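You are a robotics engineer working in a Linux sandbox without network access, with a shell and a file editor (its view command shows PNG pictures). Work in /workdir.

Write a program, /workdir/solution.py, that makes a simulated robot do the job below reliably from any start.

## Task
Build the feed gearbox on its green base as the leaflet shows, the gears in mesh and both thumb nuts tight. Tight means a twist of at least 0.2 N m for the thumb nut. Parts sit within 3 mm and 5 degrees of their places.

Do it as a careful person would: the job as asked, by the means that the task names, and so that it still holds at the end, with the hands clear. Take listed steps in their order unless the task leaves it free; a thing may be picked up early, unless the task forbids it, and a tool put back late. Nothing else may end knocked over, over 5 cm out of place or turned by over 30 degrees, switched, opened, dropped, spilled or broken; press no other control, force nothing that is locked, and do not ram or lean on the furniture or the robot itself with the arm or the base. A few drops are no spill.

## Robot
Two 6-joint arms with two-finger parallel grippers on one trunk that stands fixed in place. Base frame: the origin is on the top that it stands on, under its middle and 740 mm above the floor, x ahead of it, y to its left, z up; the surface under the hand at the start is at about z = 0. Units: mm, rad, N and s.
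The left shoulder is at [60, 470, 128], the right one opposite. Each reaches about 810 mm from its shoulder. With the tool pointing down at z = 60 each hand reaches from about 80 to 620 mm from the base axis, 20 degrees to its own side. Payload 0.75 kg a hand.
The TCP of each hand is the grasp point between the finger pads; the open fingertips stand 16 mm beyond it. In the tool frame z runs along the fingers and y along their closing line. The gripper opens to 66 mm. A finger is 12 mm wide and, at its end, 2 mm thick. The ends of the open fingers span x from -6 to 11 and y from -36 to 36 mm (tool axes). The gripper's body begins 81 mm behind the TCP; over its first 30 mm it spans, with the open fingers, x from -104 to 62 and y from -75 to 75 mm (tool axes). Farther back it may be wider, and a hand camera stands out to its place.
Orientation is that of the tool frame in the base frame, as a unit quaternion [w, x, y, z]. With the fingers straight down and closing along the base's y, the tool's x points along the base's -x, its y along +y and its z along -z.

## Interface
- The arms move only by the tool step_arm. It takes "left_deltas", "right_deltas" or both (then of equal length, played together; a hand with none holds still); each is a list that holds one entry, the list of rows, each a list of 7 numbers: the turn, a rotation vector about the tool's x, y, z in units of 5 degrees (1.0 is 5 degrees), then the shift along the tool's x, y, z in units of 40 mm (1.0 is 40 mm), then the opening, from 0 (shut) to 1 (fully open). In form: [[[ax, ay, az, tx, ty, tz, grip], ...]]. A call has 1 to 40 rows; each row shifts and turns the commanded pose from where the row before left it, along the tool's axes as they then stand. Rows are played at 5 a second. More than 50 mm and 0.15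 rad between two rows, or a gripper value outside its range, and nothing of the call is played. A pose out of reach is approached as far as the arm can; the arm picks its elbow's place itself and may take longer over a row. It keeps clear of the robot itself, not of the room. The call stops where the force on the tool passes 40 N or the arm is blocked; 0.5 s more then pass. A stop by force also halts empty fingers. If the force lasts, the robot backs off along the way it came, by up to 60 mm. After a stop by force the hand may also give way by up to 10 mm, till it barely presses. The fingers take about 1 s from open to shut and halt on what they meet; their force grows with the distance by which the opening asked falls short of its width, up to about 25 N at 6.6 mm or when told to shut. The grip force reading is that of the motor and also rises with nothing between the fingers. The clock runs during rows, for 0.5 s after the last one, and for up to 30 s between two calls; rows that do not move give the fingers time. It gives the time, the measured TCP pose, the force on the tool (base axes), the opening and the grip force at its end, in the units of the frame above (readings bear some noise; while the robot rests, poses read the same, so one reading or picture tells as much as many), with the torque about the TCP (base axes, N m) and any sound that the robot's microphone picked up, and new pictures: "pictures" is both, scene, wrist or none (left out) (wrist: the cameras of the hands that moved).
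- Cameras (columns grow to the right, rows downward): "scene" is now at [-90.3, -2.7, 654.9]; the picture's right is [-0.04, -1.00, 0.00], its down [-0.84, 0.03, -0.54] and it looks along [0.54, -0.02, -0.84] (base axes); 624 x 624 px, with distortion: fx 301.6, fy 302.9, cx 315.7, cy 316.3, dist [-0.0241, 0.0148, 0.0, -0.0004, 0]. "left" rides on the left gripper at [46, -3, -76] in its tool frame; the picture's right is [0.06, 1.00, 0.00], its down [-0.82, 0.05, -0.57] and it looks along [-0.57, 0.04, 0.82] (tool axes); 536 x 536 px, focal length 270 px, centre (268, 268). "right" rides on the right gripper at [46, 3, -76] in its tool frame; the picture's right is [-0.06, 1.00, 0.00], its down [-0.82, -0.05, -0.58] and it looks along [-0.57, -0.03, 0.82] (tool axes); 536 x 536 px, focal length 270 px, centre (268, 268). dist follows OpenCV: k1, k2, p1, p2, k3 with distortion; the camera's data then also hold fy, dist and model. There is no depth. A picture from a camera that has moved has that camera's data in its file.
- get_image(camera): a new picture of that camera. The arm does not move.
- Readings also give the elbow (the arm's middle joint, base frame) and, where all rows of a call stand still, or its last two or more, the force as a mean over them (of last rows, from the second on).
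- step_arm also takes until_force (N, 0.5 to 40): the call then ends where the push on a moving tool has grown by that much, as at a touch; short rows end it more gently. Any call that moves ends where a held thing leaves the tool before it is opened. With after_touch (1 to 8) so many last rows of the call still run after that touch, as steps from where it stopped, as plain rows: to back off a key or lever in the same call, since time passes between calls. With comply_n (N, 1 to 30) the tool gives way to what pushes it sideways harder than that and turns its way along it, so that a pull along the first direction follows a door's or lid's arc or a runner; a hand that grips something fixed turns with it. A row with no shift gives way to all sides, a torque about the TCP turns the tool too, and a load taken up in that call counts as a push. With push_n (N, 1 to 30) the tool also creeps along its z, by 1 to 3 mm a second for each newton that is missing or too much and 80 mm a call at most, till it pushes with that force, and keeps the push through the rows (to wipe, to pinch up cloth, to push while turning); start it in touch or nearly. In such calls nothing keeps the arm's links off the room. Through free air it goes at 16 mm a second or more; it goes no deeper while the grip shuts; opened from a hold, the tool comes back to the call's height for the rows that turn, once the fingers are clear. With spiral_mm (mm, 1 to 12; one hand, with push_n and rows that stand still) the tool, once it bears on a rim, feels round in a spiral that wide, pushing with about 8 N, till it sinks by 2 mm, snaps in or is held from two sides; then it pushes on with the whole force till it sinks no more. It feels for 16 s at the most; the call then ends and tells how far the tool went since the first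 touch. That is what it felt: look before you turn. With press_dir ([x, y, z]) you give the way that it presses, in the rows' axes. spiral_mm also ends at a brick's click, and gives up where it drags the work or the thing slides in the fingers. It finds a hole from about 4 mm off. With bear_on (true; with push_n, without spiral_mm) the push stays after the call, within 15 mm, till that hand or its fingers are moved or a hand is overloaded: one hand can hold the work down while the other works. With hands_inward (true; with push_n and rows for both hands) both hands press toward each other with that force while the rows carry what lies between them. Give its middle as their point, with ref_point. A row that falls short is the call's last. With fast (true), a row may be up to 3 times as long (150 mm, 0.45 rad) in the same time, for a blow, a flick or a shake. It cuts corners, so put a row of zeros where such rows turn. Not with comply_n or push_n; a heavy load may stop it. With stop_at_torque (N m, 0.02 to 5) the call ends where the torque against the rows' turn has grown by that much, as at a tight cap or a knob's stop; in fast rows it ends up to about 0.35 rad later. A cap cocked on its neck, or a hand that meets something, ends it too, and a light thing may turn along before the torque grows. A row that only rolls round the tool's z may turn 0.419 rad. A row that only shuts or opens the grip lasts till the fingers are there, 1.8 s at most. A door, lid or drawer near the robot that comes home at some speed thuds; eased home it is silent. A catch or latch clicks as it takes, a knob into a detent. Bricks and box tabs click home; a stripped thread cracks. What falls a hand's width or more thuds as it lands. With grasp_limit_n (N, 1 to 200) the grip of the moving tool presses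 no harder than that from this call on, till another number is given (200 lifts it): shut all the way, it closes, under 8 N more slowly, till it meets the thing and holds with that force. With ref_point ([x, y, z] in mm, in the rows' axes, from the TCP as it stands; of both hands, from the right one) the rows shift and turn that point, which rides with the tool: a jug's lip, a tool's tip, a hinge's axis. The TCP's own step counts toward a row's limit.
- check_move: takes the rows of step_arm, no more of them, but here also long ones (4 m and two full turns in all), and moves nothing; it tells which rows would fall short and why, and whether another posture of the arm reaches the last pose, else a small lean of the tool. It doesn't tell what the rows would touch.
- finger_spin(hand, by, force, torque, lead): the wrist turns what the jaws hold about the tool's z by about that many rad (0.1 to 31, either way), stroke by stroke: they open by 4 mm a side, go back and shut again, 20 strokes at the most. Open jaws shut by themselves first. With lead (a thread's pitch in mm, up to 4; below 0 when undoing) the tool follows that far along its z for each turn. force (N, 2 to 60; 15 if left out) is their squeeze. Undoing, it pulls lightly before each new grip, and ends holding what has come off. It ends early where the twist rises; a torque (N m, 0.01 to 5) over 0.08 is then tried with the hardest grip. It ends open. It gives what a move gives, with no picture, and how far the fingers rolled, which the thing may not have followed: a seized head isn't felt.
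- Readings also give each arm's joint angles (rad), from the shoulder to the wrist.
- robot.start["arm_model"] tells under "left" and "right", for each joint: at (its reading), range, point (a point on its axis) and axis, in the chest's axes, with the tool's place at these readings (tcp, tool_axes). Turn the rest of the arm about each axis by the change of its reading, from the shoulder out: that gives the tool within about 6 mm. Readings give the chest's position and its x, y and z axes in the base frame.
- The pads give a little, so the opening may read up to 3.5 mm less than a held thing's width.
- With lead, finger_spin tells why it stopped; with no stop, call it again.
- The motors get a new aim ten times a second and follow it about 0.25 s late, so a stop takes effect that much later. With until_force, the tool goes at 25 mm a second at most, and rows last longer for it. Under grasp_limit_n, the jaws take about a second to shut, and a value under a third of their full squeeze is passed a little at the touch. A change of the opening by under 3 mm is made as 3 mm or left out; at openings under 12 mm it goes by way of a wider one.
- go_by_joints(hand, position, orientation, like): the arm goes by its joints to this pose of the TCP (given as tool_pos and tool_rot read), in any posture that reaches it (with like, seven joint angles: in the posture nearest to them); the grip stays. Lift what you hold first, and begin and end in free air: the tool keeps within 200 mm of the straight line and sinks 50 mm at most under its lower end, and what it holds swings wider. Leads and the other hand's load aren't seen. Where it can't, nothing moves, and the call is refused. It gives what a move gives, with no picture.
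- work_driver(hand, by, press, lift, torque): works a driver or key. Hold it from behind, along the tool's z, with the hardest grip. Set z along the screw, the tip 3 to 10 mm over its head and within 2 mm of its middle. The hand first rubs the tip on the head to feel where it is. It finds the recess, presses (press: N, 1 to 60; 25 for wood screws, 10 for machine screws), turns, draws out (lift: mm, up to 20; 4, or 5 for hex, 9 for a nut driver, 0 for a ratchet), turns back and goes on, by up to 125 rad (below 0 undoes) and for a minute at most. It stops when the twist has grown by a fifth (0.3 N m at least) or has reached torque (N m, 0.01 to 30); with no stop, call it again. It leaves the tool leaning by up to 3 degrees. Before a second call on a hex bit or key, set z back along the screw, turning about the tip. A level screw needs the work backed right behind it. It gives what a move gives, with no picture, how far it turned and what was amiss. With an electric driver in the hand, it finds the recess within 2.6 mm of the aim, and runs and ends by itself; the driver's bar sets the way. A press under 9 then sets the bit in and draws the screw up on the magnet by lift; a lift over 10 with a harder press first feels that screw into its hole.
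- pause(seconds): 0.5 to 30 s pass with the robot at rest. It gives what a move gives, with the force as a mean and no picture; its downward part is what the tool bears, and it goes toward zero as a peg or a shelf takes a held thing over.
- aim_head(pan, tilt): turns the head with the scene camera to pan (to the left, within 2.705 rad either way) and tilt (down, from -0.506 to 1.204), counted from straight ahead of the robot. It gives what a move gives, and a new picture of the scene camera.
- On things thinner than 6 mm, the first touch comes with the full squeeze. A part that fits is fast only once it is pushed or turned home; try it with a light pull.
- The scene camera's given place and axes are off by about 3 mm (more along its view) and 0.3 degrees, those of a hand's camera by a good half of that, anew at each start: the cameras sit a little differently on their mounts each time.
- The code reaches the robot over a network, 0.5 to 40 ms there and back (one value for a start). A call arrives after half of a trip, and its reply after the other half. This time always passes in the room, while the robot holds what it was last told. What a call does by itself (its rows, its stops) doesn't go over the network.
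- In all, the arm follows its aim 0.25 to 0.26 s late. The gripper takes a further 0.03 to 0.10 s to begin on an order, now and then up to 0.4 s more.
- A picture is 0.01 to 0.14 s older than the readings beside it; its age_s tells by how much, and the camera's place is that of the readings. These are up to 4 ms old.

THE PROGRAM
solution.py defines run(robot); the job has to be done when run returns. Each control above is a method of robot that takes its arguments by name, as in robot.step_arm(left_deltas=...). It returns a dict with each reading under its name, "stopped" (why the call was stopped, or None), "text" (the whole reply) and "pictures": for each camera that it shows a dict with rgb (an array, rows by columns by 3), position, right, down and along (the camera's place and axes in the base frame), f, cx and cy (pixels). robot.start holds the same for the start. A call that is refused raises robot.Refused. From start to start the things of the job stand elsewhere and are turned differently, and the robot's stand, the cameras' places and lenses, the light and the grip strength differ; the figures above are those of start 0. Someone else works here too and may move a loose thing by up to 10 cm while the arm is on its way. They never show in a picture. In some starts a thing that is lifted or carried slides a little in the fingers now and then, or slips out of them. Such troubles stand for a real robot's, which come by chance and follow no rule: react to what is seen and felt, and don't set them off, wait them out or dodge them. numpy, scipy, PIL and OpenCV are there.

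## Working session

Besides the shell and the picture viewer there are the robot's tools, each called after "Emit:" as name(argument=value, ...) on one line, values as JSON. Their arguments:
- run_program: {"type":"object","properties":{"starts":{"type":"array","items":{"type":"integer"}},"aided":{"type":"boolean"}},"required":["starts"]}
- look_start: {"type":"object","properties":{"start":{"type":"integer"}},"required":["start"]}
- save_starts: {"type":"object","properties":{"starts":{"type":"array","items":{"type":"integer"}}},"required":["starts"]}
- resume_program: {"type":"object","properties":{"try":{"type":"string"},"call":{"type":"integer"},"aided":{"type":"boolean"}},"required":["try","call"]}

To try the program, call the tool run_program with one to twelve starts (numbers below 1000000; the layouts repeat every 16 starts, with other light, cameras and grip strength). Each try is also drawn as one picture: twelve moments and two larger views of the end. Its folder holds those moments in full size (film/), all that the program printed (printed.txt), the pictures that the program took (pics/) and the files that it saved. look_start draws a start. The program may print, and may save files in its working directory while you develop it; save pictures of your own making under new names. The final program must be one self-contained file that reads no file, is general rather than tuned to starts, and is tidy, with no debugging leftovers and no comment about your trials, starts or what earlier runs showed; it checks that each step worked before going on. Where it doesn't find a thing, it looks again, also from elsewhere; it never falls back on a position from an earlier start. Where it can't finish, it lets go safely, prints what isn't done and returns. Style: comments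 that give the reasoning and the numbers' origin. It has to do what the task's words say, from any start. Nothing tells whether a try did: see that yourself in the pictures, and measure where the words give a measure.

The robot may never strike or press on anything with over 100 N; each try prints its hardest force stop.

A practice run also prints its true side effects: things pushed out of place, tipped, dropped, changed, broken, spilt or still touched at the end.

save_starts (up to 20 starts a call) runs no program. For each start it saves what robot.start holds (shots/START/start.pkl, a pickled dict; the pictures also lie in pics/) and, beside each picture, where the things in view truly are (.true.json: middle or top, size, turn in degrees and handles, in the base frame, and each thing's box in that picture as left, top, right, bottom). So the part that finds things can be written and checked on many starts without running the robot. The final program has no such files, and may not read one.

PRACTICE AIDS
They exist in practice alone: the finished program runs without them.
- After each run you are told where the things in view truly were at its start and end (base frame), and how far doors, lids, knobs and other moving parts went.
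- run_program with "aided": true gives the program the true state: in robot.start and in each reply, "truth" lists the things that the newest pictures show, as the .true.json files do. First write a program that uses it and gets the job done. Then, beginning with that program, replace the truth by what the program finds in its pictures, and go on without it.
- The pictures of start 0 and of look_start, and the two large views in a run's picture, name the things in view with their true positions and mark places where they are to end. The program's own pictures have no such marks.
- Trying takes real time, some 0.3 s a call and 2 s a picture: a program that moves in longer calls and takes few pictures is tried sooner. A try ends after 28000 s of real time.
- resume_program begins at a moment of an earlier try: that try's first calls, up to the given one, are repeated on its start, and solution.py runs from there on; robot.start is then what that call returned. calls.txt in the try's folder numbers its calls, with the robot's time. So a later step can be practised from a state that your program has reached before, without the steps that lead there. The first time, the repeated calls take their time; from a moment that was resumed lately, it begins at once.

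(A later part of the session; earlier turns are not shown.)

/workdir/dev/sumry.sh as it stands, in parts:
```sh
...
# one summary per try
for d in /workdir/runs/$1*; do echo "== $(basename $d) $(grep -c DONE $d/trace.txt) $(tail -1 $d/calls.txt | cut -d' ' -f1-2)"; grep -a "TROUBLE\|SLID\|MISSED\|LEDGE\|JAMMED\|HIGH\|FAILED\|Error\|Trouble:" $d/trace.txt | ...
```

Emit:
run_program(starts=[56,57,58,59,60,61,62,63,64,65], aided=true)

```text
start 56: the program ran to its end; ended at 1174 s after 411 calls; force stops 0; side effects: none; picture: runs/029_start56/film.png
truly, at the start (base frame, mm): gear shaft middle [160.0, 317.0, 38.0], turned -78.0 degrees; flanged bush middle [97.0, 304.0, 30.0], turned -78.0 degrees; gear shaft middle [172.0, 263.0, 38.0], turned -78.0 degrees; flanged bush middle [109.0, 249.0, 30.0], turned -78.0 degrees; gear shaft middle [184.0, 208.0, 38.0], turned -78.0 degrees; flanged bush middle [121.0, 194.0, 30.0], turned -78.0 degrees; small pinion middle [26.0, -252.0, 13.0], turned -87.0 degrees; double gear middle [107.0, -42.0, 13.0], turned 5.0 degrees; spacer collar middle [286.0, -149.0, 17.0], turned -118.0 degrees; output gear middle [396.0, -212.0, 6.0], turned -129.0 degrees; bearing plate middle [355.0, 65.0, 25.0], turned -96.0 degrees; thumb nut middle [372.0, -128.0, 9.0], turned 41.0 degrees; thumb nut middle [388.0, -289.0, 9.0], turned 99.0 degrees; plate rest middle [355.0, 65.0, 10.0], turned -96.0 degrees; gearbox base middle [230.0, 0.0, 35.0], turned -90.0 degrees; gear board middle [238.0, -252.0, 5.0], turned -91.0 degrees
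truly, at the end (base frame, mm): flanged bush middle [230.0, -41.0, 59.0], turned -75.0 degrees; gear shaft middle [230.0, 40.0, 40.0], turned -90.0 degrees; flanged bush middle [230.0, 40.0, 59.0], turned -75.0 degrees; flanged bush middle [230.0, 0.0, 59.0], turned -89.0 degrees; small pinion middle [230.0, 40.0, 35.0], turned -109.0 degrees; double gear middle [230.0, 0.0, 35.0], turned -38.0 degrees; output gear middle [230.0, -41.0, 42.0], turned -92.0 degrees; bearing plate middle [230.0, -1.0, 54.0], turned -90.0 degrees; thumb nut middle [230.0, 92.0, 68.0], turned 157.0 degrees; thumb nut middle [230.0, -92.0, 68.0], turned -104.0 degrees; gear board middle [238.0, -252.0, 5.0], turned -91.0 degrees; shaft board middle [140.0, 256.0, 10.0], turned -78.0 degrees
The gearbox is built, with both nuts tight.

start 57: the program ran to its end; ended at 1222 s after 459 calls; force stops 0; side effects: none; picture: runs/029_start57/film.png
truly, at the start (base frame, mm): gear shaft middle [173.0, 337.0, 38.0], turned -91.0 degrees; flanged bush middle [109.0, 338.0, 30.0], turned -91.0 degrees; gear shaft middle [172.0, 281.0, 38.0], turned -91.0 degrees; flanged bush middle [108.0, 282.0, 30.0], turned -91.0 degrees; gear shaft middle [171.0, 225.0, 38.0], turned -91.0 degrees; flanged bush middle [107.0, 226.0, 30.0], turned -91.0 degrees; small pinion middle [391.0, -90.0, 13.0], turned -51.0 degrees; double gear middle [187.0, -130.0, 22.0], turned 139.0 degrees; spacer collar middle [436.0, -231.0, 7.0], turned -123.0 degrees; output gear middle [107.0, -261.0, 6.0], turned -5.0 degrees; bearing plate middle [359.0, 68.0, 25.0], turned -69.0 degrees; thumb nut middle [168.0, -276.0, 9.0], turned 13.0 degrees; thumb nut middle [403.0, -154.0, 9.0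], turned -46.0 degrees; gear board middle [269.0, -198.0, 5.0], turned -90.0 degrees; plate rest middle [359.0, 68.0, 10.0], turned -69.0 degrees; gearbox base middle [230.0, 50.0, 35.0], turned -90.0 degrees
truly, at the end (base frame, mm): gear shaft middle [230.0, 10.0, 40.0], turned -125.0 degrees; flanged bush middle [230.0, 9.0, 59.0], turned -92.0 degrees; gear shaft middle [230.0, 90.0, 40.0], turned -90.0 degrees; flanged bush middle [230.0, 90.0, 59.0], turned -75.0 degrees; gear shaft middle [230.0, 50.0, 40.0], turned -93.0 degrees; flanged bush middle [230.0, 50.0, 59.0], turned -90.0 degrees; small pinion middle [230.0, 90.0, 35.0], turned -22.0 degrees; double gear middle [230.0, 50.0, 35.0], turned 39.0 degrees; output gear middle [230.0, 10.0, 42.0], turned -6.0 degrees; bearing plate middle [230.0, 49.0, 54.0], turned -90.0 degrees; thumb nut middle [230.0, -42.0, 68.0], turned 161.0 degrees; thumb nut middle [229.0, 142.0, 68.0], turned 2.0 degrees; shaft board middle [140.0, 282.0, 10.0], turned -91.0 degrees; gear board middle [269.0, -198.0, 5.0], turned -90.0 degrees
Trouble with the bush: it slipped out of the fingers.
The gearbox is built, with both nuts tight.

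start 58: the program ran to its end; ended at 1196 s after 433 calls; force stops 0; side effects: none; picture: runs/029_start58/film.png
truly, at the start (base frame, mm): gear shaft middle [350.0, 284.0, 38.0], turned -77.0 degrees; flanged bush middle [288.0, 269.0, 30.0], turned -77.0 degrees; gear shaft middle [363.0, 229.0, 38.0], turned -77.0 degrees; flanged bush middle [301.0, 215.0, 30.0], turned -77.0 degrees; gear shaft middle [376.0, 175.0, 38.0], turned -77.0 degrees; flanged bush middle [313.0, 160.0, 30.0], turned -77.0 degrees; small pinion middle [91.0, -264.0, 13.0], turned 85.0 degrees; double gear middle [82.0, -169.0, 13.0], turned 78.0 degrees; spacer collar middle [96.0, -44.0, 7.0], turned 18.0 degrees; output gear middle [174.0, -341.0, 13.0], turned 134.0 degrees; bearing plate middle [375.0, -2.0, 25.0], turned -101.0 degrees; thumb nut middle [420.0, -249.0, 9.0], turned 145.0 degrees; thumb nut middle [460.0, -387.0, 9.0], turned -153.0 degrees; plate rest middle [375.0, -2.0, 10.0], turned -101.0 degrees; gearbox base middle [230.0, 0.0, 35.0], turned -90.0 degrees; shaft board middle [332.0, 222.0, 10.0], turned -77.0 degrees
truly, at the end (base frame, mm): flanged bush middle [230.0, -41.0, 59.0], turned -105.0 degrees; gear shaft middle [230.0, 40.0, 40.0], turned -110.0 degrees; flanged bush middle [230.0, 40.0, 59.0], turned -105.0 degrees; flanged bush middle [230.0, 0.0, 59.0], turned -105.0 degrees; small pinion middle [230.0, 40.0, 35.0], turned 86.0 degrees; double gear middle [230.0, 0.0, 35.0], turned 64.0 degrees; output gear middle [230.0, -41.0, 42.0], turned -119.0 degrees; bearing plate middle [230.0, 0.0, 54.0], turned -90.0 degrees; thumb nut middle [230.0, 92.0, 68.0], turned 145.0 degrees; thumb nut middle [230.0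, -92.0, 68.0], turned 27.0 degrees; gear board middle [260.0, -250.0, 5.0], turned -90.0 degrees; shaft board middle [332.0, 223.0, 10.0], turned -77.0 degrees
The gearbox is built, with both nuts tight.

start 59: the program ran to its end; ended at 1225 s after 446 calls; force stops 0; side effects: none; picture: runs/029_start59/film.png
truly, at the start (base frame, mm): gear shaft middle [280.0, 317.0, 38.0], turned -103.0 degrees; flanged bush middle [217.0, 332.0, 30.0], turned -103.0 degrees; gear shaft middle [267.0, 263.0, 38.0], turned -103.0 degrees; flanged bush middle [205.0, 277.0, 30.0], turned -103.0 degrees; gear shaft middle [254.0, 208.0, 38.0], turned -103.0 degrees; flanged bush middle [192.0, 223.0, 30.0], turned -103.0 degrees; small pinion middle [377.0, -232.0, 13.0], turned 33.0 degrees; double gear middle [51.0, -224.0, 13.0], turned -12.0 degrees; spacer collar middle [35.0, -154.0, 7.0], turned 130.0 degrees; output gear middle [250.0, -275.0, 16.0], turned -99.0 degrees; bearing plate middle [346.0, -6.0, 25.0], turned -83.0 degrees; thumb nut middle [427.0, -317.0, 9.0], turned 115.0 degrees; thumb nut middle [247.0, -414.0, 9.0], turned 48.0 degrees; plate rest middle [346.0, -6.0, 10.0], turned -83.0 degrees; gear board middle [260.0, -250.0, 5.0], turned -90.0 degrees; gearbox base middle [230.0, 0.0, 35.0], turned -90.0 degrees
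truly, at the end (base frame, mm): gear shaft middle [230.0, -41.0, 40.0], turned -150.0 degrees; flanged bush middle [230.0, -41.0, 59.0], turned -144.0 degrees; gear shaft middle [230.0, 40.0, 40.0], turned -127.0 degrees; flanged bush middle [230.0, 40.0, 59.0], turned -120.0 degrees; gear shaft middle [230.0, 0.0, 40.0], turned -123.0 degrees; flanged bush middle [230.0, 0.0, 59.0], turned -105.0 degrees; small pinion middle [230.0, 40.0, 35.0], turned 74.0 degrees; double gear middle [230.0, 0.0, 35.0], turned -40.0 degrees; output gear middle [230.0, -41.0, 42.0], turned -75.0 degrees; bearing plate middle [230.0, 0.0, 54.0], turned -90.0 degrees; thumb nut middle [230.0, 92.0, 68.0], turned 179.0 degrees; thumb nut middle [230.0, -92.0, 68.0], turned -137.0 degrees; shaft board middle [235.0, 271.0, 10.0], turned -103.0 degrees; gear board middle [260.0, -250.0, 5.0], turned -90.0 degrees
Trouble with the shaft: it slipped out of the fingers.
Trouble with the bush: it slipped out of the fingers.
The gearbox is built, with both nuts tight.

start 60: the program ran to its end; ended at 1208 s after 445 calls; force stops 0; side effects: none; picture: runs/029_start60/film.png
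truly, at the start (base frame, mm): gear shaft middle [271.0, 335.0, 38.0], turned -67.0 degrees; flanged bush middle [212.0, 310.0, 30.0], turned -67.0 degrees; gear shaft middle [293.0, 284.0, 38.0], turned -67.0 degrees; flanged bush middle [234.0, 259.0, 30.0], turned -67.0 degrees; gear shaft middle [315.0, 232.0, 38.0], turned -67.0 degrees; flanged bush middle [256.0, 207.0, 30.0], turned -67.0 degrees; small pinion middle [384.0, -117.0, 13.0], turned -108.0 degrees; double gear middle [265.0, -391.0, 19.0], turned 25.0 degrees; spacer collar middle [279.0, -271.0, 17.0], turned 84.0 degrees; output gear middle [83.0, -306.0, 6.0], turned 106.0 degrees; bearing plate middle [355.0, 38.0, 25.0], turned -116.0 degrees; thumb nut middle [439.0, -257.0, 9.0], turned 140.0 degrees; thumb nut middle [283.0, -193.0, 19.0], turned -51.0 degrees; plate rest middle [355.0, 38.0, 10.0], turned -116.0 degrees; gear board middle [316.0, -278.0, 5.0], turned -103.0 degrees; shaft board middle [264.0, 271.0, 10.0], turned -67.0 degrees
truly, at the end (base frame, mm): gear shaft middle [231.0, -41.0, 40.0], turned -108.0 degrees; flanged bush middle [231.0, -42.0, 59.0], turned -93.0 degrees; gear shaft middle [234.0, 39.0, 40.0], turned -110.0 degrees; flanged bush middle [234.0, 39.0, 59.0], turned -92.0 degrees; gear shaft middle [233.0, -1.0, 40.0], turned -92.0 degrees; flanged bush middle [232.0, -1.0, 59.0], turned -93.0 degrees; small pinion middle [234.0, 39.0, 35.0], turned -156.0 degrees; double gear middle [233.0, -1.0, 35.0], turned 13.0 degrees; output gear middle [231.0, -41.0, 42.0], turned 86.0 degrees; bearing plate middle [233.0, -1.0, 54.0], turned -92.0 degrees; thumb nut middle [229.0, -93.0, 68.0], turned -54.0 degrees; thumb nut middle [236.0, 91.0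, 68.0], turned -5.0 degrees; gear board middle [316.0, -278.0, 5.0], turned -104.0 degrees; shaft board middle [263.0, 272.0, 10.0], turned -66.0 degrees
Trouble with the nut: the fingers have come off it.
Trouble with the nut: the fingers have come off it.
The gearbox is built, with both nuts tight.

start 61: the program ran to its end; ended at 1770 s after 682 calls; force stops 0; side effects: none; picture: runs/029_start61/film.png
truly, at the start (base frame, mm): gear shaft middle [304.0, 386.0, 38.0], turned -89.0 degrees; flanged bush middle [240.0, 385.0, 30.0], turned -89.0 degrees; gear shaft middle [305.0, 330.0, 38.0], turned -89.0 degrees; flanged bush middle [241.0, 329.0, 30.0], turned -89.0 degrees; gear shaft middle [306.0, 274.0, 38.0], turned -89.0 degrees; flanged bush middle [242.0, 273.0, 30.0], turned -89.0 degrees; small pinion middle [401.0, -69.0, 13.0], turned -35.0 degrees; double gear middle [406.0, -211.0, 13.0], turned -22.0 degrees; spacer collar middle [25.0, -230.0, 7.0], turned 92.0 degrees; output gear middle [120.0, -113.0, 6.0], turned -58.0 degrees; bearing plate middle [379.0, 109.0, 25.0], turned -79.0 degrees; thumb nut middle [266.0, -237.0, 19.0], turned -62.0 degrees; thumb nut middle [137.0, -317.0, 9.0], turned 114.0 degrees; gear board middle [270.0, -133.0, 5.0], turned -92.0 degrees; plate rest middle [379.0, 109.0, 10.0], turned -79.0 degrees; gearbox base middle [230.0, 100.0, 35.0], turned -90.0 degrees
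truly, at the end (base frame, mm): gear shaft middle [232.0, 66.0, 40.0], turned -135.0 degrees; flanged bush middle [232.0, 65.0, 59.0], turned -134.0 degrees; gear shaft middle [230.0, 146.0, 40.0], turned -134.0 degrees; flanged bush middle [230.0, 146.0, 59.0], turned -104.0 degrees; gear shaft middle [231.0, 106.0, 40.0], turned -119.0 degrees; flanged bush middle [231.0, 106.0, 59.0], turned -89.0 degrees; small pinion middle [230.0, 146.0, 35.0], turned -49.0 degrees; double gear middle [231.0, 106.0, 35.0], turned 14.0 degrees; output gear middle [232.0, 65.0, 42.0], turned -61.0 degrees; bearing plate middle [231.0, 106.0, 54.0], turned -89.0 degrees; thumb nut middle [229.0, 198.0, 68.0], turned -28.0 degrees; thumb nut middle [233.0, 14.0, 68.0], turned -102.0 degrees; shaft board middle [273.0, 330.0, 10.0], turned -89.0 degrees; gear board middle [270.0, -133.0, 5.0], turned -92.0 degrees; gearbox base middle [231.0, 106.0, 35.0], turned -89.0 degrees; plate rest middle [379.0, 109.0, 10.0], turned -79.0 degrees
Trouble with the nut: the fingers have come off it.
Trouble with the nut: the fingers have come off it.
Trouble with the nut: the fingers have come off it.
Trouble with the nut: the fingers have come off it.
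Trouble with the nut: the fingers have come off it.
Trouble with the nut: no hand can get at it.
Trouble with the nut: no hand can get at it.
Trouble with the nut: no hand can get at it.
The job is not finished, as the nut could not be fitted. Not fitted: nut.

start 62: the program ran to its end; ended at 1457 s after 552 calls; force stops 1, the hardest at 74 N; side effects: none; picture: runs/029_start62/film.png
truly, at the start (base frame, mm): gear shaft middle [202.0, 223.0, 38.0], turned -94.0 degrees; flanged bush middle [138.0, 226.0, 30.0], turned -94.0 degrees; gear shaft middle [198.0, 167.0, 38.0], turned -94.0 degrees; flanged bush middle [134.0, 171.0, 30.0], turned -94.0 degrees; gear shaft middle [195.0, 111.0, 38.0], turned -94.0 degrees; flanged bush middle [131.0, 115.0, 30.0], turned -94.0 degrees; small pinion middle [473.0, -302.0, 13.0], turned -167.0 degrees; double gear middle [315.0, -353.0, 23.0], turned 49.0 degrees; spacer collar middle [375.0, -266.0, 7.0], turned -129.0 degrees; output gear middle [10.0, -169.0, 6.0], turned -125.0 degrees; bearing plate middle [352.0, -63.0, 25.0], turned -112.0 degrees; thumb nut middle [193.0, -474.0, 9.0], turned 73.0 degrees; thumb nut middle [387.0, -326.0, 9.0], turned 178.0 degrees; plate rest middle [352.0, -63.0, 10.0], turned -112.0 degrees; gearbox base middle [230.0, -100.0, 35.0], turned -90.0 degrees; shaft board middle [166.0, 169.0, 10.0], turned -94.0 degrees
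truly, at the end (base frame, mm): gear shaft middle [230.0, -140.0, 40.0], turned 179.0 degrees; flanged bush middle [230.0, -140.0, 59.0], turned 46.0 degrees; flanged bush middle [229.0, -60.0, 59.0], turned 151.0 degrees; small pinion middle [229.0, -60.0, 35.0], turned -60.0 degrees; output gear middle [230.0, -140.0, 42.0], turned -159.0 degrees; bearing plate middle [230.0, -100.0, 54.0], turned -90.0 degrees; thumb nut middle [230.0, -8.0, 68.0], turned -7.0 degrees; gearbox base middle [230.0, -100.0, 35.0], turned -90.0 degrees; plate rest middle [352.0, -62.0, 10.0], turned -112.0 degrees; shaft board middle [166.0, 171.0, 10.0], turned -93.0 degrees; leaflet middle [573.0, -12.0, 133.0], turned -103.0 degrees; gear board middle [260.0, -350.0, 5.0], turned -90.0 degrees
Trouble with the nut: the fingers have come off it.
Trouble with the nut: the right hand did not get down to the nut.
Trouble with the nut: the right arm was stopped in row 14 (right hand): the force on the tool passed its limit at 74 N (the readings are from after the stop); the commanded pose is now the measured one.
Trouble with the nut: the right hand did not get down to the nut.
Trouble with the nut: the right hand did not get down to the nut.
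Trouble with the nut: the right hand has no clear way.
Trouble with the nut: the right hand has no clear way.
Trouble with the nut: the right hand has no clear way.
Trouble with the nut: the right hand has no clear way.
The job is not finished, as the nut could not be fitted. Not fitted: nut.
While clearing the hands: the right hand has no clear way.

start 63: the program ran to its end; ended at 1142 s after 402 calls; force stops 0; side effects: none; picture: runs/029_start63/film.png
truly, at the start (base frame, mm): gear shaft middle [322.0, 316.0, 38.0], turned -121.0 degrees; flanged bush middle [267.0, 349.0, 30.0], turned -121.0 degrees; gear shaft middle [293.0, 268.0, 38.0], turned -121.0 degrees; flanged bush middle [238.0, 301.0, 30.0], turned -121.0 degrees; gear shaft middle [264.0, 220.0, 38.0], turned -121.0 degrees; flanged bush middle [209.0, 253.0, 30.0], turned -121.0 degrees; small pinion middle [367.0, 73.0, 13.0], turned -164.0 degrees; double gear middle [322.0, -144.0, 13.0], turned -171.0 degrees; spacer collar middle [236.0, -395.0, 7.0], turned -151.0 degrees; output gear middle [276.0, -258.0, 6.0], turned 160.0 degrees; bearing plate middle [285.0, 41.0, 25.0], turned -91.0 degrees; thumb nut middle [179.0, -195.0, 19.0], turned 95.0 degrees; thumb nut middle [109.0, -140.0, 19.0], turned -8.0 degrees; leaflet middle [527.0, 29.0, 133.0], turned -86.0 degrees; plate rest middle [285.0, 41.0, 10.0], turned -91.0 degrees; shaft board middle [266.0, 285.0, 10.0], turned -121.0 degrees
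truly, at the end (base frame, mm): gear shaft middle [180.0, 9.0, 40.0], turned -166.0 degrees; flanged bush middle [180.0, 9.0, 59.0], turned -165.0 degrees; gear shaft middle [180.0, 90.0, 40.0], turned -150.0 degrees; flanged bush middle [180.0, 90.0, 59.0], turned -150.0 degrees; gear shaft middle [180.0, 50.0, 40.0], turned -150.0 degrees; flanged bush middle [180.0, 50.0, 59.0], turned -135.0 degrees; small pinion middle [180.0, 90.0, 35.0], turned -155.0 degrees; double gear middle [180.0, 50.0, 35.0], turned -166.0 degrees; output gear middle [180.0, 9.0, 42.0], turned -173.0 degrees; bearing plate middle [180.0, 49.0, 54.0], turned -90.0 degrees; thumb nut middle [180.0, -42.0, 68.0], turned -139.0 degrees; thumb nut middle [180.0, 142.0, 68.0], turned -8.0 degrees; shaft board middle [265.0, 285.0, 10.0], turned -121.0 degrees; gear board middle [128.0, -219.0, 5.0], turned -92.0 degrees
The gearbox is built, with both nuts tight.

start 64: the program ran to its end; ended at 1145 s after 422 calls; force stops 0; side effects: none; picture: runs/029_start64/film.png
truly, at the start (base frame, mm): gear shaft middle [275.0, 387.0, 38.0], turned -94.0 degrees; flanged bush middle [212.0, 392.0, 30.0], turned -94.0 degrees; gear shaft middle [271.0, 331.0, 38.0], turned -94.0 degrees; flanged bush middle [207.0, 336.0, 30.0], turned -94.0 degrees; gear shaft middle [267.0, 275.0, 38.0], turned -94.0 degrees; flanged bush middle [203.0, 280.0, 30.0], turned -94.0 degrees; small pinion middle [436.0, -158.0, 13.0], turned 101.0 degrees; double gear middle [312.0, -93.0, 13.0], turned 164.0 degrees; spacer collar middle [338.0, 18.0, 7.0], turned -95.0 degrees; output gear middle [76.0, -319.0, 6.0], turned 130.0 degrees; bearing plate middle [244.0, 114.0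, 25.0], turned -93.0 degrees; thumb nut middle [381.0, -122.0, 9.0], turned 14.0 degrees; thumb nut middle [315.0, -220.0, 9.0], turned 147.0 degrees; leaflet middle [473.0, 192.0, 133.0], turned -89.0 degrees; plate rest middle [244.0, 114.0, 10.0], turned -93.0 degrees; gearbox base middle [130.0, 100.0, 35.0], turned -90.0 degrees
truly, at the end (base frame, mm): gear shaft middle [130.0, 59.0, 40.0], turned -168.0 degrees; flanged bush middle [130.0, 59.0, 59.0], turned -150.0 degrees; gear shaft middle [130.0, 140.0, 40.0], turned -141.0 degrees; flanged bush middle [130.0, 140.0, 59.0], turned -134.0 degrees; gear shaft middle [130.0, 100.0, 40.0], turned -121.0 degrees; flanged bush middle [130.0, 100.0, 59.0], turned -120.0 degrees; double gear middle [130.0, 100.0, 35.0], turned -166.0 degrees; output gear middle [130.0, 59.0, 42.0], turned 117.0 degrees; bearing plate middle [130.0, 100.0, 54.0], turned -90.0 degrees; thumb nut middle [130.0, 192.0, 68.0], turned 136.0 degrees; thumb nut middle [130.0, 8.0, 68.0], turned -147.0 degrees; shaft board middle [238.0, 334.0, 10.0], turned -94.0 degrees; leaflet middle [473.0, 192.0, 133.0], turned -89.0 degrees; gear board middle [160.0, -150.0, 5.0], turned -90.0 degrees; plate rest middle [244.0, 114.0, 10.0], turned -93.0 degrees; gearbox base middle [130.0, 100.0, 35.0], turned -90.0 degrees
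The gearbox is built, with both nuts tight.

start 65: the program ran to its end; ended at 1164 s after 409 calls; force stops 0; side effects: none; picture: runs/029_start65/film.png
truly, at the start (base frame, mm): gear shaft middle [120.0, 312.0, 38.0], turned -63.0 degrees; flanged bush middle [64.0, 282.0, 30.0], turned -63.0 degrees; gear shaft middle [146.0, 262.0, 38.0], turned -63.0 degrees; flanged bush middle [89.0, 232.0, 30.0], turned -63.0 degrees; gear shaft middle [172.0, 212.0, 38.0], turned -63.0 degrees; flanged bush middle [115.0, 183.0, 30.0], turned -63.0 degrees; small pinion middle [315.0, -76.0, 13.0], turned 118.0 degrees; double gear middle [87.0, -241.0, 13.0], turned 165.0 degrees; spacer collar middle [201.0, -403.0, 7.0], turned -177.0 degrees; output gear middle [384.0, -289.0, 6.0], turned 33.0 degrees; bearing plate middle [359.0, 88.0, 25.0], turned -113.0 degrees; thumb nut middle [280.0, -209.0, 19.0], turned 171.0 degrees; thumb nut middle [246.0, -318.0, 19.0], turned -70.0 degrees; gear board middle [271.0, -253.0, 5.0], turned -92.0 degrees; plate rest middle [359.0, 88.0, 10.0], turned -113.0 degrees; gearbox base middle [230.0, 0.0, 35.0], turned -90.0 degrees
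truly, at the end (base frame, mm): gear shaft middle [230.0, -40.0, 40.0], turned -60.0 degrees; flanged bush middle [230.0, -41.0, 59.0], turned -45.0 degrees; gear shaft middle [230.0, 40.0, 40.0], turned -60.0 degrees; flanged bush middle [230.0, 40.0, 59.0], turned -60.0 degrees; gear shaft middle [230.0, 0.0, 40.0], turned -62.0 degrees; flanged bush middle [230.0, 0.0, 59.0], turned -53.0 degrees; small pinion middle [230.0, 40.0, 35.0], turned 126.0 degrees; double gear middle [230.0, 0.0, 35.0], turned 140.0 degrees; output gear middle [230.0, -40.0, 42.0], turned 77.0 degrees; bearing plate middle [230.0, 0.0, 54.0], turned -90.0 degrees; thumb nut middle [230.0, 92.0, 68.0], turned -156.0 degrees; thumb nut middle [230.0, -92.0, 68.0], turned 73.0 degrees; gear board middle [271.0, -253.0, 5.0], turned -92.0 degrees; shaft board middle [117.0, 248.0, 10.0], turned -62.0 degrees; plate rest middle [359.0, 88.0, 10.0], turned -113.0 degrees
Trouble with the double gear: it slipped out of the fingers.
The gearbox is built, with both nuts tight.
```

```bash
cd /workdir; for s in 62 60; do echo == $s; n=$(grep -an "TROUBLE" runs/029_start$s/trace.txt | head -1 | cut -d: -f1); sed -n "$((n-14)),$((n+32))p" runs/029_start$s/trace.txt | sed 's/  */ /g' | cut -c1-170; done
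```

```text
== 62
200 c254 examine nut nut 0.72 107 shaft 0.13 89 [ 385.99 -324.03 0.85] 0.76 T[1, -2, 0] tilt 0
201 c255 examine nut nut 0.74 110 [ 385.36 -324.43 1.06] 0.57 T[2, -1, -1] tilt 0
202 c258 closed 26.80 [1.95 0.16 1.04]
203 c259 hold nut 0.75 0.75 [ 0.03 0.71 0.69 0.29 -0.24 -0.52] 26.80 T[1, -1, -1] tilt 0
204 c261 hold nut 0.61 0.61 [-0.6 0.82 0.41 0.36 -0.4 -0.79] 26.50 T[-1, 0, -2] tilt 0
205 c261 register 0.96 64 [ 0.1 1.18 -0.2 0.15 -0.16 0.17]
206 c262 hold nut 0.68 0.68 [-0.76 0.68 0.58 0.22 -0.44 -0.68] 26.50 T[-1, 0, -2] tilt 1
207 c262 register 0.96 60 [ 0.14 0.1 0.81 -0.14 0.04 -0.07]
208 c265 above [-0.62 0.03 12.15] 0.13 [-2.3 -8.4 -1.9]
209 c266 sink 3 r1.0 [-2.15 4.13 8.3 ] 1.20 [ 3.3 5.2 10.3]
210 c266 hold nut 0.11 0.71 SLID [-5.75 0.48 0.29 0.01 -1.8 -3.43] 23.80 T[-1, 0, -2] tilt 0
211 c266 register 0.96 56 [-0.72 0.33 -0.36 0.03 0.01 0.24]
212 c266 nut on [0.34 0.03 8.8 ] 0.41 [ 3.3 5.2 10.3]
213 c267 stroke 3.90 -0.08 [ 0.18 -9.64 -0.35] 23.20 stopped in row 13 (right hand): the torque grew by the amount asked; the commanded pose is now the measured one
214 c267 TROUBLE the fingers have come off it
215 c272 register 0.80 103 [ 0.18 -0.31 0.7 0.03 -0.14 -0. ]
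216 c272 released 0.66 110 [ 0.22 -0.2 7.62] T[-1, 0, -2] tilt 0
217 c272 AGAIN 
218 c278 closed 27.10 [ 0.71 -0.08 1.52]
219 c279 stroke 3.90 0.13 [-0.51 0.09 -0.62] 27.10 None
220 c281 register 0.70 90 [-0.13 0.21 -0.43 -0. 0.02 0.08]
221 c281 nut seen 0.65 [0.18 0.29 7.65] 0.00 T[-2, 0, -2] tilt 0
222 c287 stroke 3.90 0.09 [-0.61 -0.01 -0.59] 26.40 None
223 c289 register 0.71 92 [ 0.03 -0.05 -0.24 -0.1 0.11 0.05]
224 c289 nut seen 0.71 [0.19 0.45 7.4 ] 0.00 T[-2, 0, -3] tilt 0
225 c294 stroke 3.90 0.13 [-1.89 -0.73 -0.74] 27.10 None
226 c296 register 0.72 93 [ 0.2 0.04 0.12 -0.01 0.13 -0.08]
227 c296 nut seen 0.70 [0.21 0.25 6.75] 0.00 T[-2, 0, -3] tilt 0
228 c301 stroke 3.90 0.12 [-2.59 -0.63 -0.86] 26.40 None
229 c303 register 0.69 91 [-0.07 0.04 0.13 0.07 -0.15 0.06]
230 c303 nut seen 0.75 [0.12 0.33 5.69] 0.00 T[-2, 0, -2] tilt 0
231 c308 stroke 3.90 0.09 [-1.41 -0.32 -0.84] 27.00 None
232 c310 register 0.67 90 [-0.21 -0.17 0.23 0. 0.02 -0.06]
233 c310 nut seen 0.73 [0.01 0.38 4.78] 0.00 T[-2, 0, -3] tilt 0
234 c314 stroke 3.90 0.14 [-3.4 -0.33 -1.18] 26.50 None
235 c316 register 0.72 93 [ 0.13 0.04 -0.14 -0.01 -0.04 0.05]
236 c316 nut seen 0.74 [0.14 0.43 4.23] 0.00 T[-2, 0, -3] tilt 0
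237 c319 stroke 3.90 0.11 [-2.18 0.08 -0.68] 26.40 None
238 c321 register 0.68 93 [-0.27 -0.24 0.17 -0.01 0.07 -0.04]
239 c321 nut seen 0.75 [0.09 0.39 3.2 ] 0.00 T[-1, 0, -3] tilt 0
240 c327 stroke 3.90 0.07 [-2.71 -0.11 -0.95] 27.10 None
241 c329 register 0.69 89 [ 0.09 0.37 0.04 0.07 -0.19 0.06]
242 c329 nut seen 0.65 [-0.07 0.55 2.34] 0.00 T[-1, 0, -2] tilt 0
243 c334 stroke 3.90 0.15 [-3.39 -0.43 -0.76] 26.40 None
244 c336 register 0.73 91 [ 0.48 -0.25 -0.33 -0.08 0.15 -0.07]
245 c336 nut seen 0.67 [0.09 0.44 1.77] 0.00 T[-1, 0, -2] tilt 0
246 c339 stroke 3.90 -0.23 [-1.6 -2.32 -0.26] 26.40 stopped in row 22 (right hand): the torque grew by the amount asked; the commanded pose is now the measured one
== 60
225 c301 nut seen 0.67 [ 0.61 -0.18 5. ] 0.00 T[1, 1, -2] tilt 0
226 c307 stroke 3.90 0.08 [ 2.43 2.63 -0.82] 26.20 None
227 c309 register 0.73 64 [ 0.19 0.28 -0.2 -0.11 -0.08 0.02]
228 c309 nut seen 0.72 [ 0.81 -0.02 4.21] 0.00 T[1, 1, -2] tilt 0
229 c314 stroke 3.90 0.01 [ 0.97 1.72 -1.61] 26.90 None
230 c316 register 0.74 67 [ 0.02 -0.26 0.17 0.06 0.04 -0.08]
231 c316 nut seen 0.64 [ 0.66 -0.13 3.52] 0.00 T[1, 1, -1] tilt 0
232 c319 stroke 3.90 0.09 [ 0.98 2.06 -0.54] 26.20 None
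233 c321 register 0.76 66 [-0.11 0.17 -0.2 -0.04 -0.2 0.04]
234 c321 nut seen 0.64 [0.77 0.13 2.78] 0.00 T[0, 1, -1] tilt 0
235 c325 stroke 3.90 0.13 [ 0.93 1.15 -0.64] 26.90 None
236 c327 register 0.72 64 [ 0.26 0.31 -0.07 -0.07 0.12 -0.07]
237 c327 nut seen 0.62 [ 0.78 -0.11 1.59] 0.00 T[0, 1, -1] tilt 0
238 c331 stroke 3.90 0.20 [ 6.51 4.08 -1.38] 25.20 None
239 c331 TROUBLE the fingers have come off it
240 c336 register 0.90 72 [-0.03 0. 0.14 -0.05 0.29 0.07]
241 c336 released 0.75 108 [ 0.51 -0.21 0.73] T[1, 1, 0] tilt 0
242 c336 AGAIN 
243 c344 closed 26.90 [ 0.95 -0.05 -0.48]
244 c345 stroke 3.90 -0.04 [-13.98 -2.92 -0.05] 0.00 stopped in row 12 (left hand): the held thing left the tool; the commanded pose is now the measured one
245 c345 TROUBLE the fingers have come off it
246 c350 register 0.80 80 [ 5.63 -1.44 0.16 0.11 -0.12 -2.23]
247 c350 released 0.75 111 [ 0.39 -0.07 0.6 ] T[1, 1, 0] tilt 0
248 c350 AGAIN 
249 c360 closed 26.90 [ 0.61 -0.21 0.99]
250 c361 stroke 3.90 -0.12 [ 0.01 0.2 -0.41] 26.60 stopped in row 4 (left hand): the torque grew by the amount asked; the commanded pose is now the measured one
251 c362 twist 0.16 [234.87 90.5 80.96] 26.20
252 c363 twist 0.22 [234.76 90.32 80.94] 26.60
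253 c364 twist 0.30 [234.66 90.22 80.94] 26.60
254 c365 twist 0.20 [234.26 90.42 81.24] 26.60
255 c367 register 0.71 66 [ 0.02 -0.1 -0.07 0. -0.07 -0.03]
256 c367 nut seen 0.58 [ 0.53 -0.19 1.03] 0.26 T[1, 1, -1] tilt 0
257 c370 survey [('nut', [431, -254]), ('nut', [262, -543])]
258 c371 ways [(1, 0.2, 129), (90, 0.24, 103)]
259 c371 examine nut nut 0.66 110 shaft 0.24 103 [ 437.42 -256.83 1.48] 0.42 T[2, 0, -1] tilt 0
260 c372 examine nut nut 0.61 111 [ 437.47 -256.71 2.11] 0.49 T[2, 0, -2] tilt 0
261 c375 closed 26.90 [-0.29 0.19 0.39]
262 c376 hold nut 0.65 0.65 [ 0.44 0.15 -1.12 0.01 -0.66 0.05] 26.90 T[1, 0, -3] tilt 0
263 c378 hold nut 0.62 0.62 [ 0.48 0.1 -1.33 -0.01 -0.84 0.05] 26.90 T[2, 1, -1] tilt 0
264 c378 register 0.88 86 [-0.78 -0.7 -1.28 0.09 -0.17 -0.11]
265 c379 hold nut 0.57 0.57 [ 0.49 0.09 -1.33 -0.08 -0.62 0.04] 26.90 T[2, 1, -2] tilt 1
266 c379 register 0.87 79 [-0.14 -0.26 0.04 0.04 -0. -0.04]
267 c383 above [-0.61 -0. 12.08] 0.06 [ 2.6 6. -1.9]
268 c384 sink 3 r1.0 [-0.7 0.8 8.44] 0.81 [-1.3 -4.7 8. ]
269 c384 hold nut 0.59 0.59 [ 0.48 0.08 -1.95 0.02 -0.62 0.04] 26.60 T[2, 1, -1] tilt 0
270 c384 register 0.88 72 [ 0.12 0.29 0.32 0.04 0.01 -0.03]
271 c384 nut on [-0.42 0.66 8.74] 0.83 [-1.3 -4.7 8. ]
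```

```bash
cd /workdir; s=61; n=$(grep -an "TROUBLE" runs/029_start$s/trace.txt | head -1 | cut -d: -f1); sed -n "$((n-20)),\$p" runs/029_start$s/trace.txt | grep -av "register\|ways\|hunt" | sed 's/  */ /g' | cut -c1-130 | head -90
```

```text
296 c419 twist 0.14 [231.26 6.12 82.4 ] 26.40
297 c420 twist 0.17 [231.45 6.22 82.29] 26.40
298 c421 twist 0.20 [231.45 6.33 82.11] 26.40
299 c422 twist 0.16 [231.64 6.23 81.82] 26.60
300 c423 twist 0.15 [231.84 6.23 81.82] 26.60
302 c425 nut seen 0.72 [-0.66 1.1 1.46] 0.19 T[-1, 2, -2] tilt 0
303 c431 twist -0.03 [230.45 5.8 83.55] 26.60
304 c432 twist 0.03 [230.64 5.79 83.54] 26.40
305 c433 twist 0.00 [230.15 5.59 83.54] 26.40
306 c434 twist 0.13 [230.25 5.8 83.64] 26.40
308 c436 nut seen 0.70 [-0.51 0.91 1.16] 0.07 T[-1, 2, -1] tilt 0
309 c442 stroke 3.90 -0.11 [ 0.69 -0.19 0.13] 26.60 stopped in row 4 (right hand): the torque grew by the amount asked; the comman
310 c443 twist 0.16 [232.45 6.35 83.35] 26.60
311 c444 twist -0.01 [233.35 6.36 83.27] 26.40
312 c445 twist 0.06 [233.85 6.15 83.25] 26.20
314 c447 nut seen 0.67 [-0.49 1.01 2.04] 0.08 T[-1, 2, -1] tilt 0
315 c451 stroke 3.90 -0.08 [15.05 -7.32 2.61] 0.00 stopped in row 12 (right hand): the held thing left the tool; the commanded pos
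316 c451 TROUBLE the fingers have come off it
318 c457 released 0.70 110 [-0.39 0.82 1.65] T[0, 2, -1] tilt 0
319 c457 AGAIN 
320 c463 closed 27.10 [0.33 0.14 1.18]
321 c464 stroke 3.90 -0.24 [-0.29 -0.09 -0.18] 26.40 stopped in row 3 (right hand): the torque grew by the amount asked; the comma
322 c465 twist 0.15 [229.47 6.13 81.6 ] 26.40
323 c466 twist 0.16 [229.87 6.24 81.52] 26.40
324 c467 twist 0.18 [230.17 6.33 81.6 ] 26.60
325 c468 twist 0.17 [230.47 6.33 81.8 ] 26.90
326 c469 twist 0.13 [230.87 6.33 81.8 ] 26.90
328 c471 nut seen 0.66 [-0.64 1.02 1.28] 0.18 T[-1, 1, -2] tilt 0
329 c475 twist -0.06 [231.39 6.77 84.92] 26.60
330 c476 twist -0.05 [231.88 6.87 84.92] 26.40
331 c477 twist 0.02 [232.48 7.07 84.93] 26.40
333 c479 nut seen 0.71 [-0.59 0.94 1.3 ] -0.01 T[-1, 2, -2] tilt 0
334 c484 stroke 3.90 0.00 [13.93 -4.68 2.83] 0.00 stopped in row 8 (right hand): the held thing left the tool; the commanded pose 
335 c484 TROUBLE the fingers have come off it
337 c490 released 0.69 110 [-0.57 0.4 0.77] T[0, 2, -1] tilt 0
338 c490 AGAIN 
339 c496 closed 27.10 [0.68 0.47 2.9 ]
340 c497 stroke 3.90 -0.19 [ 0.39 0.21 -0.18] 26.40 stopped in row 3 (right hand): the torque grew by the amount asked; the comman
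341 c498 twist 0.18 [229.63 6.07 80.14] 26.40
342 c499 twist 0.17 [229.83 6.19 80.17] 26.60
343 c500 twist 0.11 [230.23 6.08 80.27] 26.60
344 c501 twist 0.17 [230.33 5.99 80.37] 26.90
345 c502 twist 0.11 [230.93 5.99 80.27] 26.90
347 c504 nut seen 0.71 [-0.66 0.89 1.1 ] 0.18 T[-1, 2, -1] tilt 0
348 c508 twist -0.10 [230.98 6.85 84.19] 26.60
349 c509 twist -0.01 [231.57 6.85 84.3 ] 26.40
350 c510 twist 0.01 [231.97 6.96 84.32] 26.40
351 c511 twist 0.03 [232.56 6.95 84.31] 26.40
353 c513 nut seen 0.68 [-0.7 0.91 1.31] 0.02 T[-1, 1, -2] tilt 0
354 c518 stroke 3.90 -0.01 [ 7.99 -1.4 0.25] 23.80 stopped in row 7 (right hand): the torque grew by the amount asked; the command
355 c518 TROUBLE the fingers have come off it
357 c524 released 0.73 111 [-0.54 0.52 0.89] T[-1, 2, -1] tilt 0
358 c524 AGAIN 
359 c530 closed 27.10 [-0.3 -0.43 -0.65]
360 c531 stroke 3.90 -0.20 [ 6.42 -2.89 -0.8 ] 25.00 stopped in row 9 (right hand): the torque grew by the amount asked; the comma
361 c531 TROUBLE the fingers have come off it
363 c537 released 0.66 108 [-0.48 0.38 0.51] T[0, 2, -1] tilt 0
364 c537 AGAIN 
365 c543 closed 27.10 [0.54 0.64 1.27]
366 c544 stroke 3.90 -0.20 [ 0.01 0.01 -0.19] 26.40 stopped in row 4 (right hand): the torque grew by the amount asked; the comman
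367 c545 twist 0.17 [228.84 5.74 81.35] 26.40
368 c546 twist 0.19 [228.84 5.85 81.36] 26.60
369 c547 twist 0.21 [229.24 5.84 81.35] 26.90
370 c548 twist 0.17 [230.14 6.04 81.45] 26.90
371 c549 twist 0.19 [230.64 6.05 81.46] 26.90
373 c551 nut seen 0.71 [-0.58 0.95 1.22] 0.20 T[-1, 2, -2] tilt 0
374 c554 twist -0.11 [231.15 6.76 84.24] 26.90
375 c555 twist -0.00 [231.65 6.87 84.25] 26.40
376 c556 twist 0.02 [231.95 6.78 84.27] 26.40
378 c558 nut seen 0.71 [-0.66 0.83 1.23] 0.01 T[-1, 2, -2] tilt 0
379 c563 stroke 3.90 -0.19 [ 0.01 -0.4 -0.1 ] 26.40 stopped in row 4 (right hand): the torque grew by the amount asked; the comman
380 c564 twist 0.09 [230.94 6.34 82.64] 26.40
381 c565 twist 0.06 [231.35 6.25 82.66] 26.40
382 c566 twist 0.10 [231.84 6.24 82.64] 26.60
383 c567 twist -0.11 [232.64 6.05 82.56] 26.40
385 c569 nut seen 0.69 [-0.59 0.79 1.17] 0.08 T[-1, 2, -1] tilt 0
386 c573 stroke 3.90 -0.10 [0.3 0.02 0.23] 26.60 stopped in row 4 (right hand): the torque grew by the amount asked; the commanded
387 c574 twist 0.12 [229.65 5.93 83.21] 26.60
388 c575 twist 0.15 [229.86 5.84 83.23] 26.90
389 c576 twist 0.17 [230.25 5.94 83.23] 26.90
390 c577 twist 0.11 [230.75 5.83 83.22] 26.90
391 c578 twist -0.05 [231.56 5.84 83.32] 26.90
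393 c580 nut seen 0.71 [-0.56 0.89 1.02] 0.16 T[-1, 2, -1] tilt 0
394 c585 twist 0.04 [229.45 6.11 82.38] 27.10
395 c586 twist -0.09 [229.85 6.12 82.3 ] 26.90
396 c587 twist -0.03 [230.14 6.22 82.3 ] 26.60
397 c588 twist -0.02 [229.85 6.01 82.29] 26.40
399 c590 nut seen 0.73 [-0.57 1.03 1.24] 0.02 T[-1, 1, -2] tilt 0
400 c596 stroke 3.90 -0.02 [ 11.39 -11.47 -0.4 ] 0.00 stopped in row 19 (right hand): the held thing left the tool; the commanded 
401 c596 TROUBLE the fingers have come off it
```

```bash
cd /workdir; s=62; sed -n "247,\$p" runs/029_start$s/trace.txt | grep -av "ways" | sed 's/  */ /g' | cut -c1-170 | head -90
```

```text
247 c340 twist 0.15 [229.16 -9.43 82.8 ] 26.40
248 c341 twist 0.22 [229.07 -9.43 82.8 ] 26.40
249 c342 twist 0.24 [229.06 -9.63 82.81] 26.40
250 c343 twist 0.20 [228.87 -10.13 82.72] 26.50
251 c344 twist 0.25 [228.77 -10.14 82.72] 26.60
252 c345 twist 0.23 [228.67 -10.44 82.72] 26.60
253 c346 twist 0.12 [228.37 -10.94 82.83] 26.60
254 c348 register 0.70 88 [-0.51 0.07 0.19 0.13 -0.19 0.06]
255 c348 nut seen 0.64 [0. 0.61 1.26] 0.24 T[-1, 0, -2] tilt 0
256 c354 twist 0.16 [230.34 -7.6 84.25] 26.40
257 c355 twist 0.13 [230.35 -7.6 84.36] 26.40
258 c356 twist 0.21 [230.45 -7.5 84.55] 26.50
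259 c357 twist 0.18 [230.95 -7.3 84.75] 26.60
260 c358 twist 0.22 [231.34 -7.29 84.85] 26.60
261 c359 twist 0.17 [231.73 -7.49 84.74] 26.80
262 c361 register 0.71 91 [ 0.03 -0.06 -0.26 -0.03 0.05 0.04]
263 c361 nut seen 0.63 [-0.03 0.64 1.31] 0.20 T[-1, 0, -2] tilt 0
264 c365 twist 0.12 [230.23 -7.6 83.86] 26.40
265 c366 twist 0.15 [230.14 -7.6 83.96] 26.40
266 c367 twist 0.23 [229.75 -7.91 83.65] 26.50
267 c368 twist 0.28 [229.66 -7.92 83.76] 26.50
268 c369 twist 0.24 [229.96 -7.81 83.85] 26.60
269 c371 register 0.71 90 [-0.12 -0.09 0.4 0.02 -0.08 -0.07]
270 c371 nut seen 0.63 [-0.01 0.77 1.35] 0.26 T[-1, 0, -2] tilt 0
271 c374 survey [('nut', [192, -473])]
273 c375 examine nut nut 0.77 83 shaft 0.26 76 [ 192.16 -472.89 8.02] 0.22 T[1, -1, -8] tilt 0
274 c376 examine nut nut 0.70 95 [ 192.02 -473.24 1.3 ] 0.85 T[1, -1, -1] tilt 0
275 c378 examine nut nut 0.70 96 [ 192.09 -472.73 1.32] 0.82 T[1, -1, -1] tilt 0
276 c384 TROUBLE the right hand did not get down to the nut
277 c389 survey [('nut', [192, -472])]
278 c390 examine nut nut 0.76 112 [ 193.62 -473.1 -0.24] 0.99 T[0, -1, 1] tilt 0
280 c392 examine nut nut 0.00 0 [ 193.75 -478.61 0. ] 0.00 T[-1, 5, 0] tilt 0
281 c395 survey [('nut', [423, -383]), ('nut', [397, -431]), ('nut', [541, -411]), ('nut', [449, -537]), ('nut', [626, -493])]
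284 c396 examine nut nut 0.15 25 shaft 0.05 35 [ 440.12 -363.56 13.35] 90.04 T[-240, -106, -4] tilt 0
285 c402 survey [('nut', [192, -473])]
288 c403 examine nut nut 0.00 0 shaft 0.00 0 [ 175.24 -473.76 0. ] 0.00 T[18, 0, 0] tilt 0
290 c406 hunt nut [ 230. -100. 30.5] 0.00 0 [ 230. -100. 30.5] 0.00 T[0, 92, 38] tilt 0
292 c406 hunt nut [ 230. -150. 30.5] 0.00 0 [ 230. -150. 30.5] 0.00 T[0, 142, 38] tilt 0
294 c406 hunt nut [ 280. -150. 8.5] 0.69 26 [ 243.28 -160.34 30.46] 179.93 T[-13, 152, 38] tilt 0
296 c406 hunt nut [ 180. -150. 8.5] 0.54 21 [ 194.9 -140.59 13.38] 89.93 T[35, 133, 55] tilt 0
298 c406 hunt nut [ 330. -100. 28.5] 0.25 115 [ 311.44 -126.23 28.51] 0.44 T[-81, 118, 39] tilt 0
300 c406 hunt nut [ 230. -200. 30.5] 0.40 104 [ 259.79 -202.12 30.67] 0.19 T[-30, 194, 37] tilt 0
302 c406 hunt nut [ 330. -150. 8.5] 0.57 77 [ 310.49 -131.28 11.76] 46.37 T[-80, 123, 56] tilt 0
304 c406 hunt nut [ 280. -200. 8.5] 0.55 26 [ 256.53 -198.34 10.78] 20.40 T[-27, 190, 57] tilt 0
306 c406 hunt nut [ 330. -200. 8.5] 0.18 146 [ 293.04 -201.07 13.43] 90.29 T[-63, 193, 55] tilt 0
308 c406 hunt nut [ 330. -250. 18.5] 0.32 119 [ 309.51 -237.35 12.96] 91.03 T[-80, 229, 55] tilt 0
310 c406 hunt nut [ 380. -250. 8.5] 0.14 144 [ 408.69 -236.65 11.77] 46.06 T[-179, 229, 56] tilt 0
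312 c407 hunt nut [ 280. -100. 8.5] 0.54 18 [268.18 -84.37 13.37] 90.03 T[-38, 76, 55] tilt 0
314 c407 hunt nut [230. -50. 30.5] 0.00 0 [230. -50. 30.5] 0.00 T[0, 42, 38] tilt 0
316 c407 hunt nut [ 180. -100. 8.5] 0.88 33 [ 192.78 -116.34 13.34] 89.83 T[37, 108, 55] tilt 0
318 c407 hunt nut [280. -50. 8.5] 0.97 12 [268.12 -6.37 13.46] 89.99 T[-38, -2, 55] tilt 0
320 c407 hunt nut [230. 0. 30.5] 0.00 0 [230. 0. 30.5] 0.00 T[0, -8, 38] tilt 0
322 c407 hunt nut [ 130. -100. 8.5] 0.03 121 [ 145.16 -126.41 11.68] 46.02 T[85, 118, 56] tilt 0
324 c407 hunt nut [280. 0. 8.5] 0.49 64 [254.84 -13.04 33.62] 45.95 T[-25, 5, 34] tilt 0
326 c407 hunt nut [130. -50. 8.5] 0.16 135 [111.48 -18.28 11.78] 46.04 T[119, 10, 56] tilt 0
328 c408 hunt nut [180. -50. 8.5] 0.62 53 [193.31 -79.12 13.16] 90.69 T[37, 71, 55] tilt 0
330 c408 hunt nut [180. 0. 8.5] 0.56 30 [196.94 2.18 11.71] 45.98 T[33, -10, 56] tilt 0
332 c408 hunt nut [230. 50. 8.5] 0.29 146 [209.64 77.27 11.69] 45.80 T[20, -85, 56] tilt 0
334 c408 hunt nut [280. 50. 8.5] 0.00 0 [277.16 46.81 8.47] 0.15 T[-47, -55, 60] tilt 0
336 c408 hunt nut [180. 50. 8.5] 0.45 140 [162.21 78.57 11.84] 45.86 T[68, -87, 56] tilt 0
338 c408 hunt nut [80. 0. 8.5] 0.11 141 [ 61.51 -14.78 11.71] 46.16 T[168, 7, 56] tilt 0
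340 c408 hunt nut [230. 100. 8.5] 0.44 144 [200.31 77.87 11.74] 45.45 T[30, -86, 56] tilt 0
342 c409 hunt nut [330. -50. 28.5] 0.67 16 [333.76 -62.06 8.46] 0.35 T[-104, 54, 60] tilt 0
344 c409 hunt nut [330. 0. 8.5] 0.53 30 [363.29 10.58 8.85] 0.59 T[-133, -19, 59] tilt 0
346 c409 hunt nut [380. -50. 28.5] 0.54 29 [385.26 -34.46 11.69] 46.05 T[-155, 26, 56] tilt 0
348 c409 hunt nut [380. 50. 8.5] 0.18 72 [370.27 19.11 13.34] 90.04 T[-140, -27, 55] tilt 0
350 c409 hunt nut [430. 50. 8.5] 0.43 166 [471.31 49.48 11.41] 45.37 T[-241, -57, 57] tilt 0
352 c409 hunt nut [380. 100. 8.5] 0.21 144 [414.85 91.5 11.81] 46.18 T[-185, -99, 56] tilt 0
354 c409 hunt nut [430. 100. 8.5] 0.45 170 [484.08 107.81 11.69] 45.72 T[-254, -116, 56] tilt 0
356 c409 hunt nut [380. 150. 8.5] 0.27 144 [418.68 156.37 12.16] 46.59 T[-189, -164, 56] tilt 0
358 c409 hunt nut [480. 100. 8.5] 0.61 191 [491.76 66.05 11.43] 45.08 T[-262, -74, 57] tilt 0
360 c409 hunt nut [430. 150. 8.5] 0.33 147 [435.25 170.2 11.74] 46.73 T[-205, -178, 56] tilt 0
362 c410 hunt nut [ 180. -200. 8.5] 0.74 27 [ 200.47 -201.09 9.78] 15.76 T[30, 193, 58] tilt 0
364 c410 hunt nut [ 230. -250. 18.5] 0.24 103 [ 198.26 -259.91 11.7 ] 45.99 T[-5, -214, -3] tilt 0
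366 c410 hunt nut [ 280. -250. 18.5] 0.40 69 [ 270.3 -204.56 11.67] 46.01 T[-40, 197, 56] tilt 0
368 c410 hunt nut [ 180. -250. 8.5] 0.24 101 [ 198.09 -259.86 11.67] 46.00 T[-5, -214, -3] tilt 0
370 c410 hunt nut [ 230. -300. 18.5] 0.13 123 [ 220.13 -262.96 21.7 ] 46.03 T[-27, -211, -13] tilt 0
372 c410 hunt nut [ 280. -300. 18.5] 0.14 116 [ 272.92 -262.89 21.69] 46.03 T[-80, -211, -13] tilt 0
374 c410 hunt nut [ 180. -300. 8.5] 0.23 116 [ 178.75 -306.73 13.28] 90.37 T[14, -167, -4] tilt 0
376 c410 hunt nut [ 280. -350. 18.5] 0.13 115 [ 315.37 -348.95 21.77] 45.96 T[-122, -125, -13] tilt 0
378 c410 hunt nut [ 330. -350. 18.5] 0.21 128 [ 329.27 -343.39 11.58] 46.66 T[-136, -131, -3] tilt 0
380 c410 hunt nut [ 330. -400. 18.5] 0.21 124 [ 328.3 -413.13 11.65] 46.29 T[-135, -61, -3] tilt 0
382 c411 hunt nut [ 130. -150. 8.5] 0.11 102 [ 169.33 -117.61 11.83] 45.96 T[61, 110, 56] tilt 0
384 c411 hunt nut [ 130. -200. 8.5] 0.09 170 [ 102.43 -169.5 13.41] 90.03 T[128, 162, 55] tilt 0
386 c411 hunt nut [ 80. -150. 8.5] 0.41 108 [ 56.7 -131.48 11.82] 45.83 T[173, 123, 56] tilt 0
388 c411 hunt nut [ 130. -250. 8.5] 0.10 178 [ 131.37 -232.9 13.35] 90.05 T[62, -241, -4] tilt 0
390 c411 hunt nut [ 80. -200. 8.5] 0.19 148 [ 84.75 -164.65 13.4 ] 90.22 T[145, 157, 55] tilt 0
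392 c411 hunt nut [ 80. -250. 8.5] 0.13 144 [ 59.01 -241.74 13.39] 89.95 T[134, -232, -4] tilt 0
394 c411 hunt nut [ 30. -250. 8.5] 0.12 144 [ 57.88 -245.63 13.42] 90.17 T[135, -228, -4] tilt 0
396 c413 hunt nut [130. 0. 8.5] 0.09 132 [105.66 -0.9 11.68] 45.78 T[124, -7, 56] tilt 0
```

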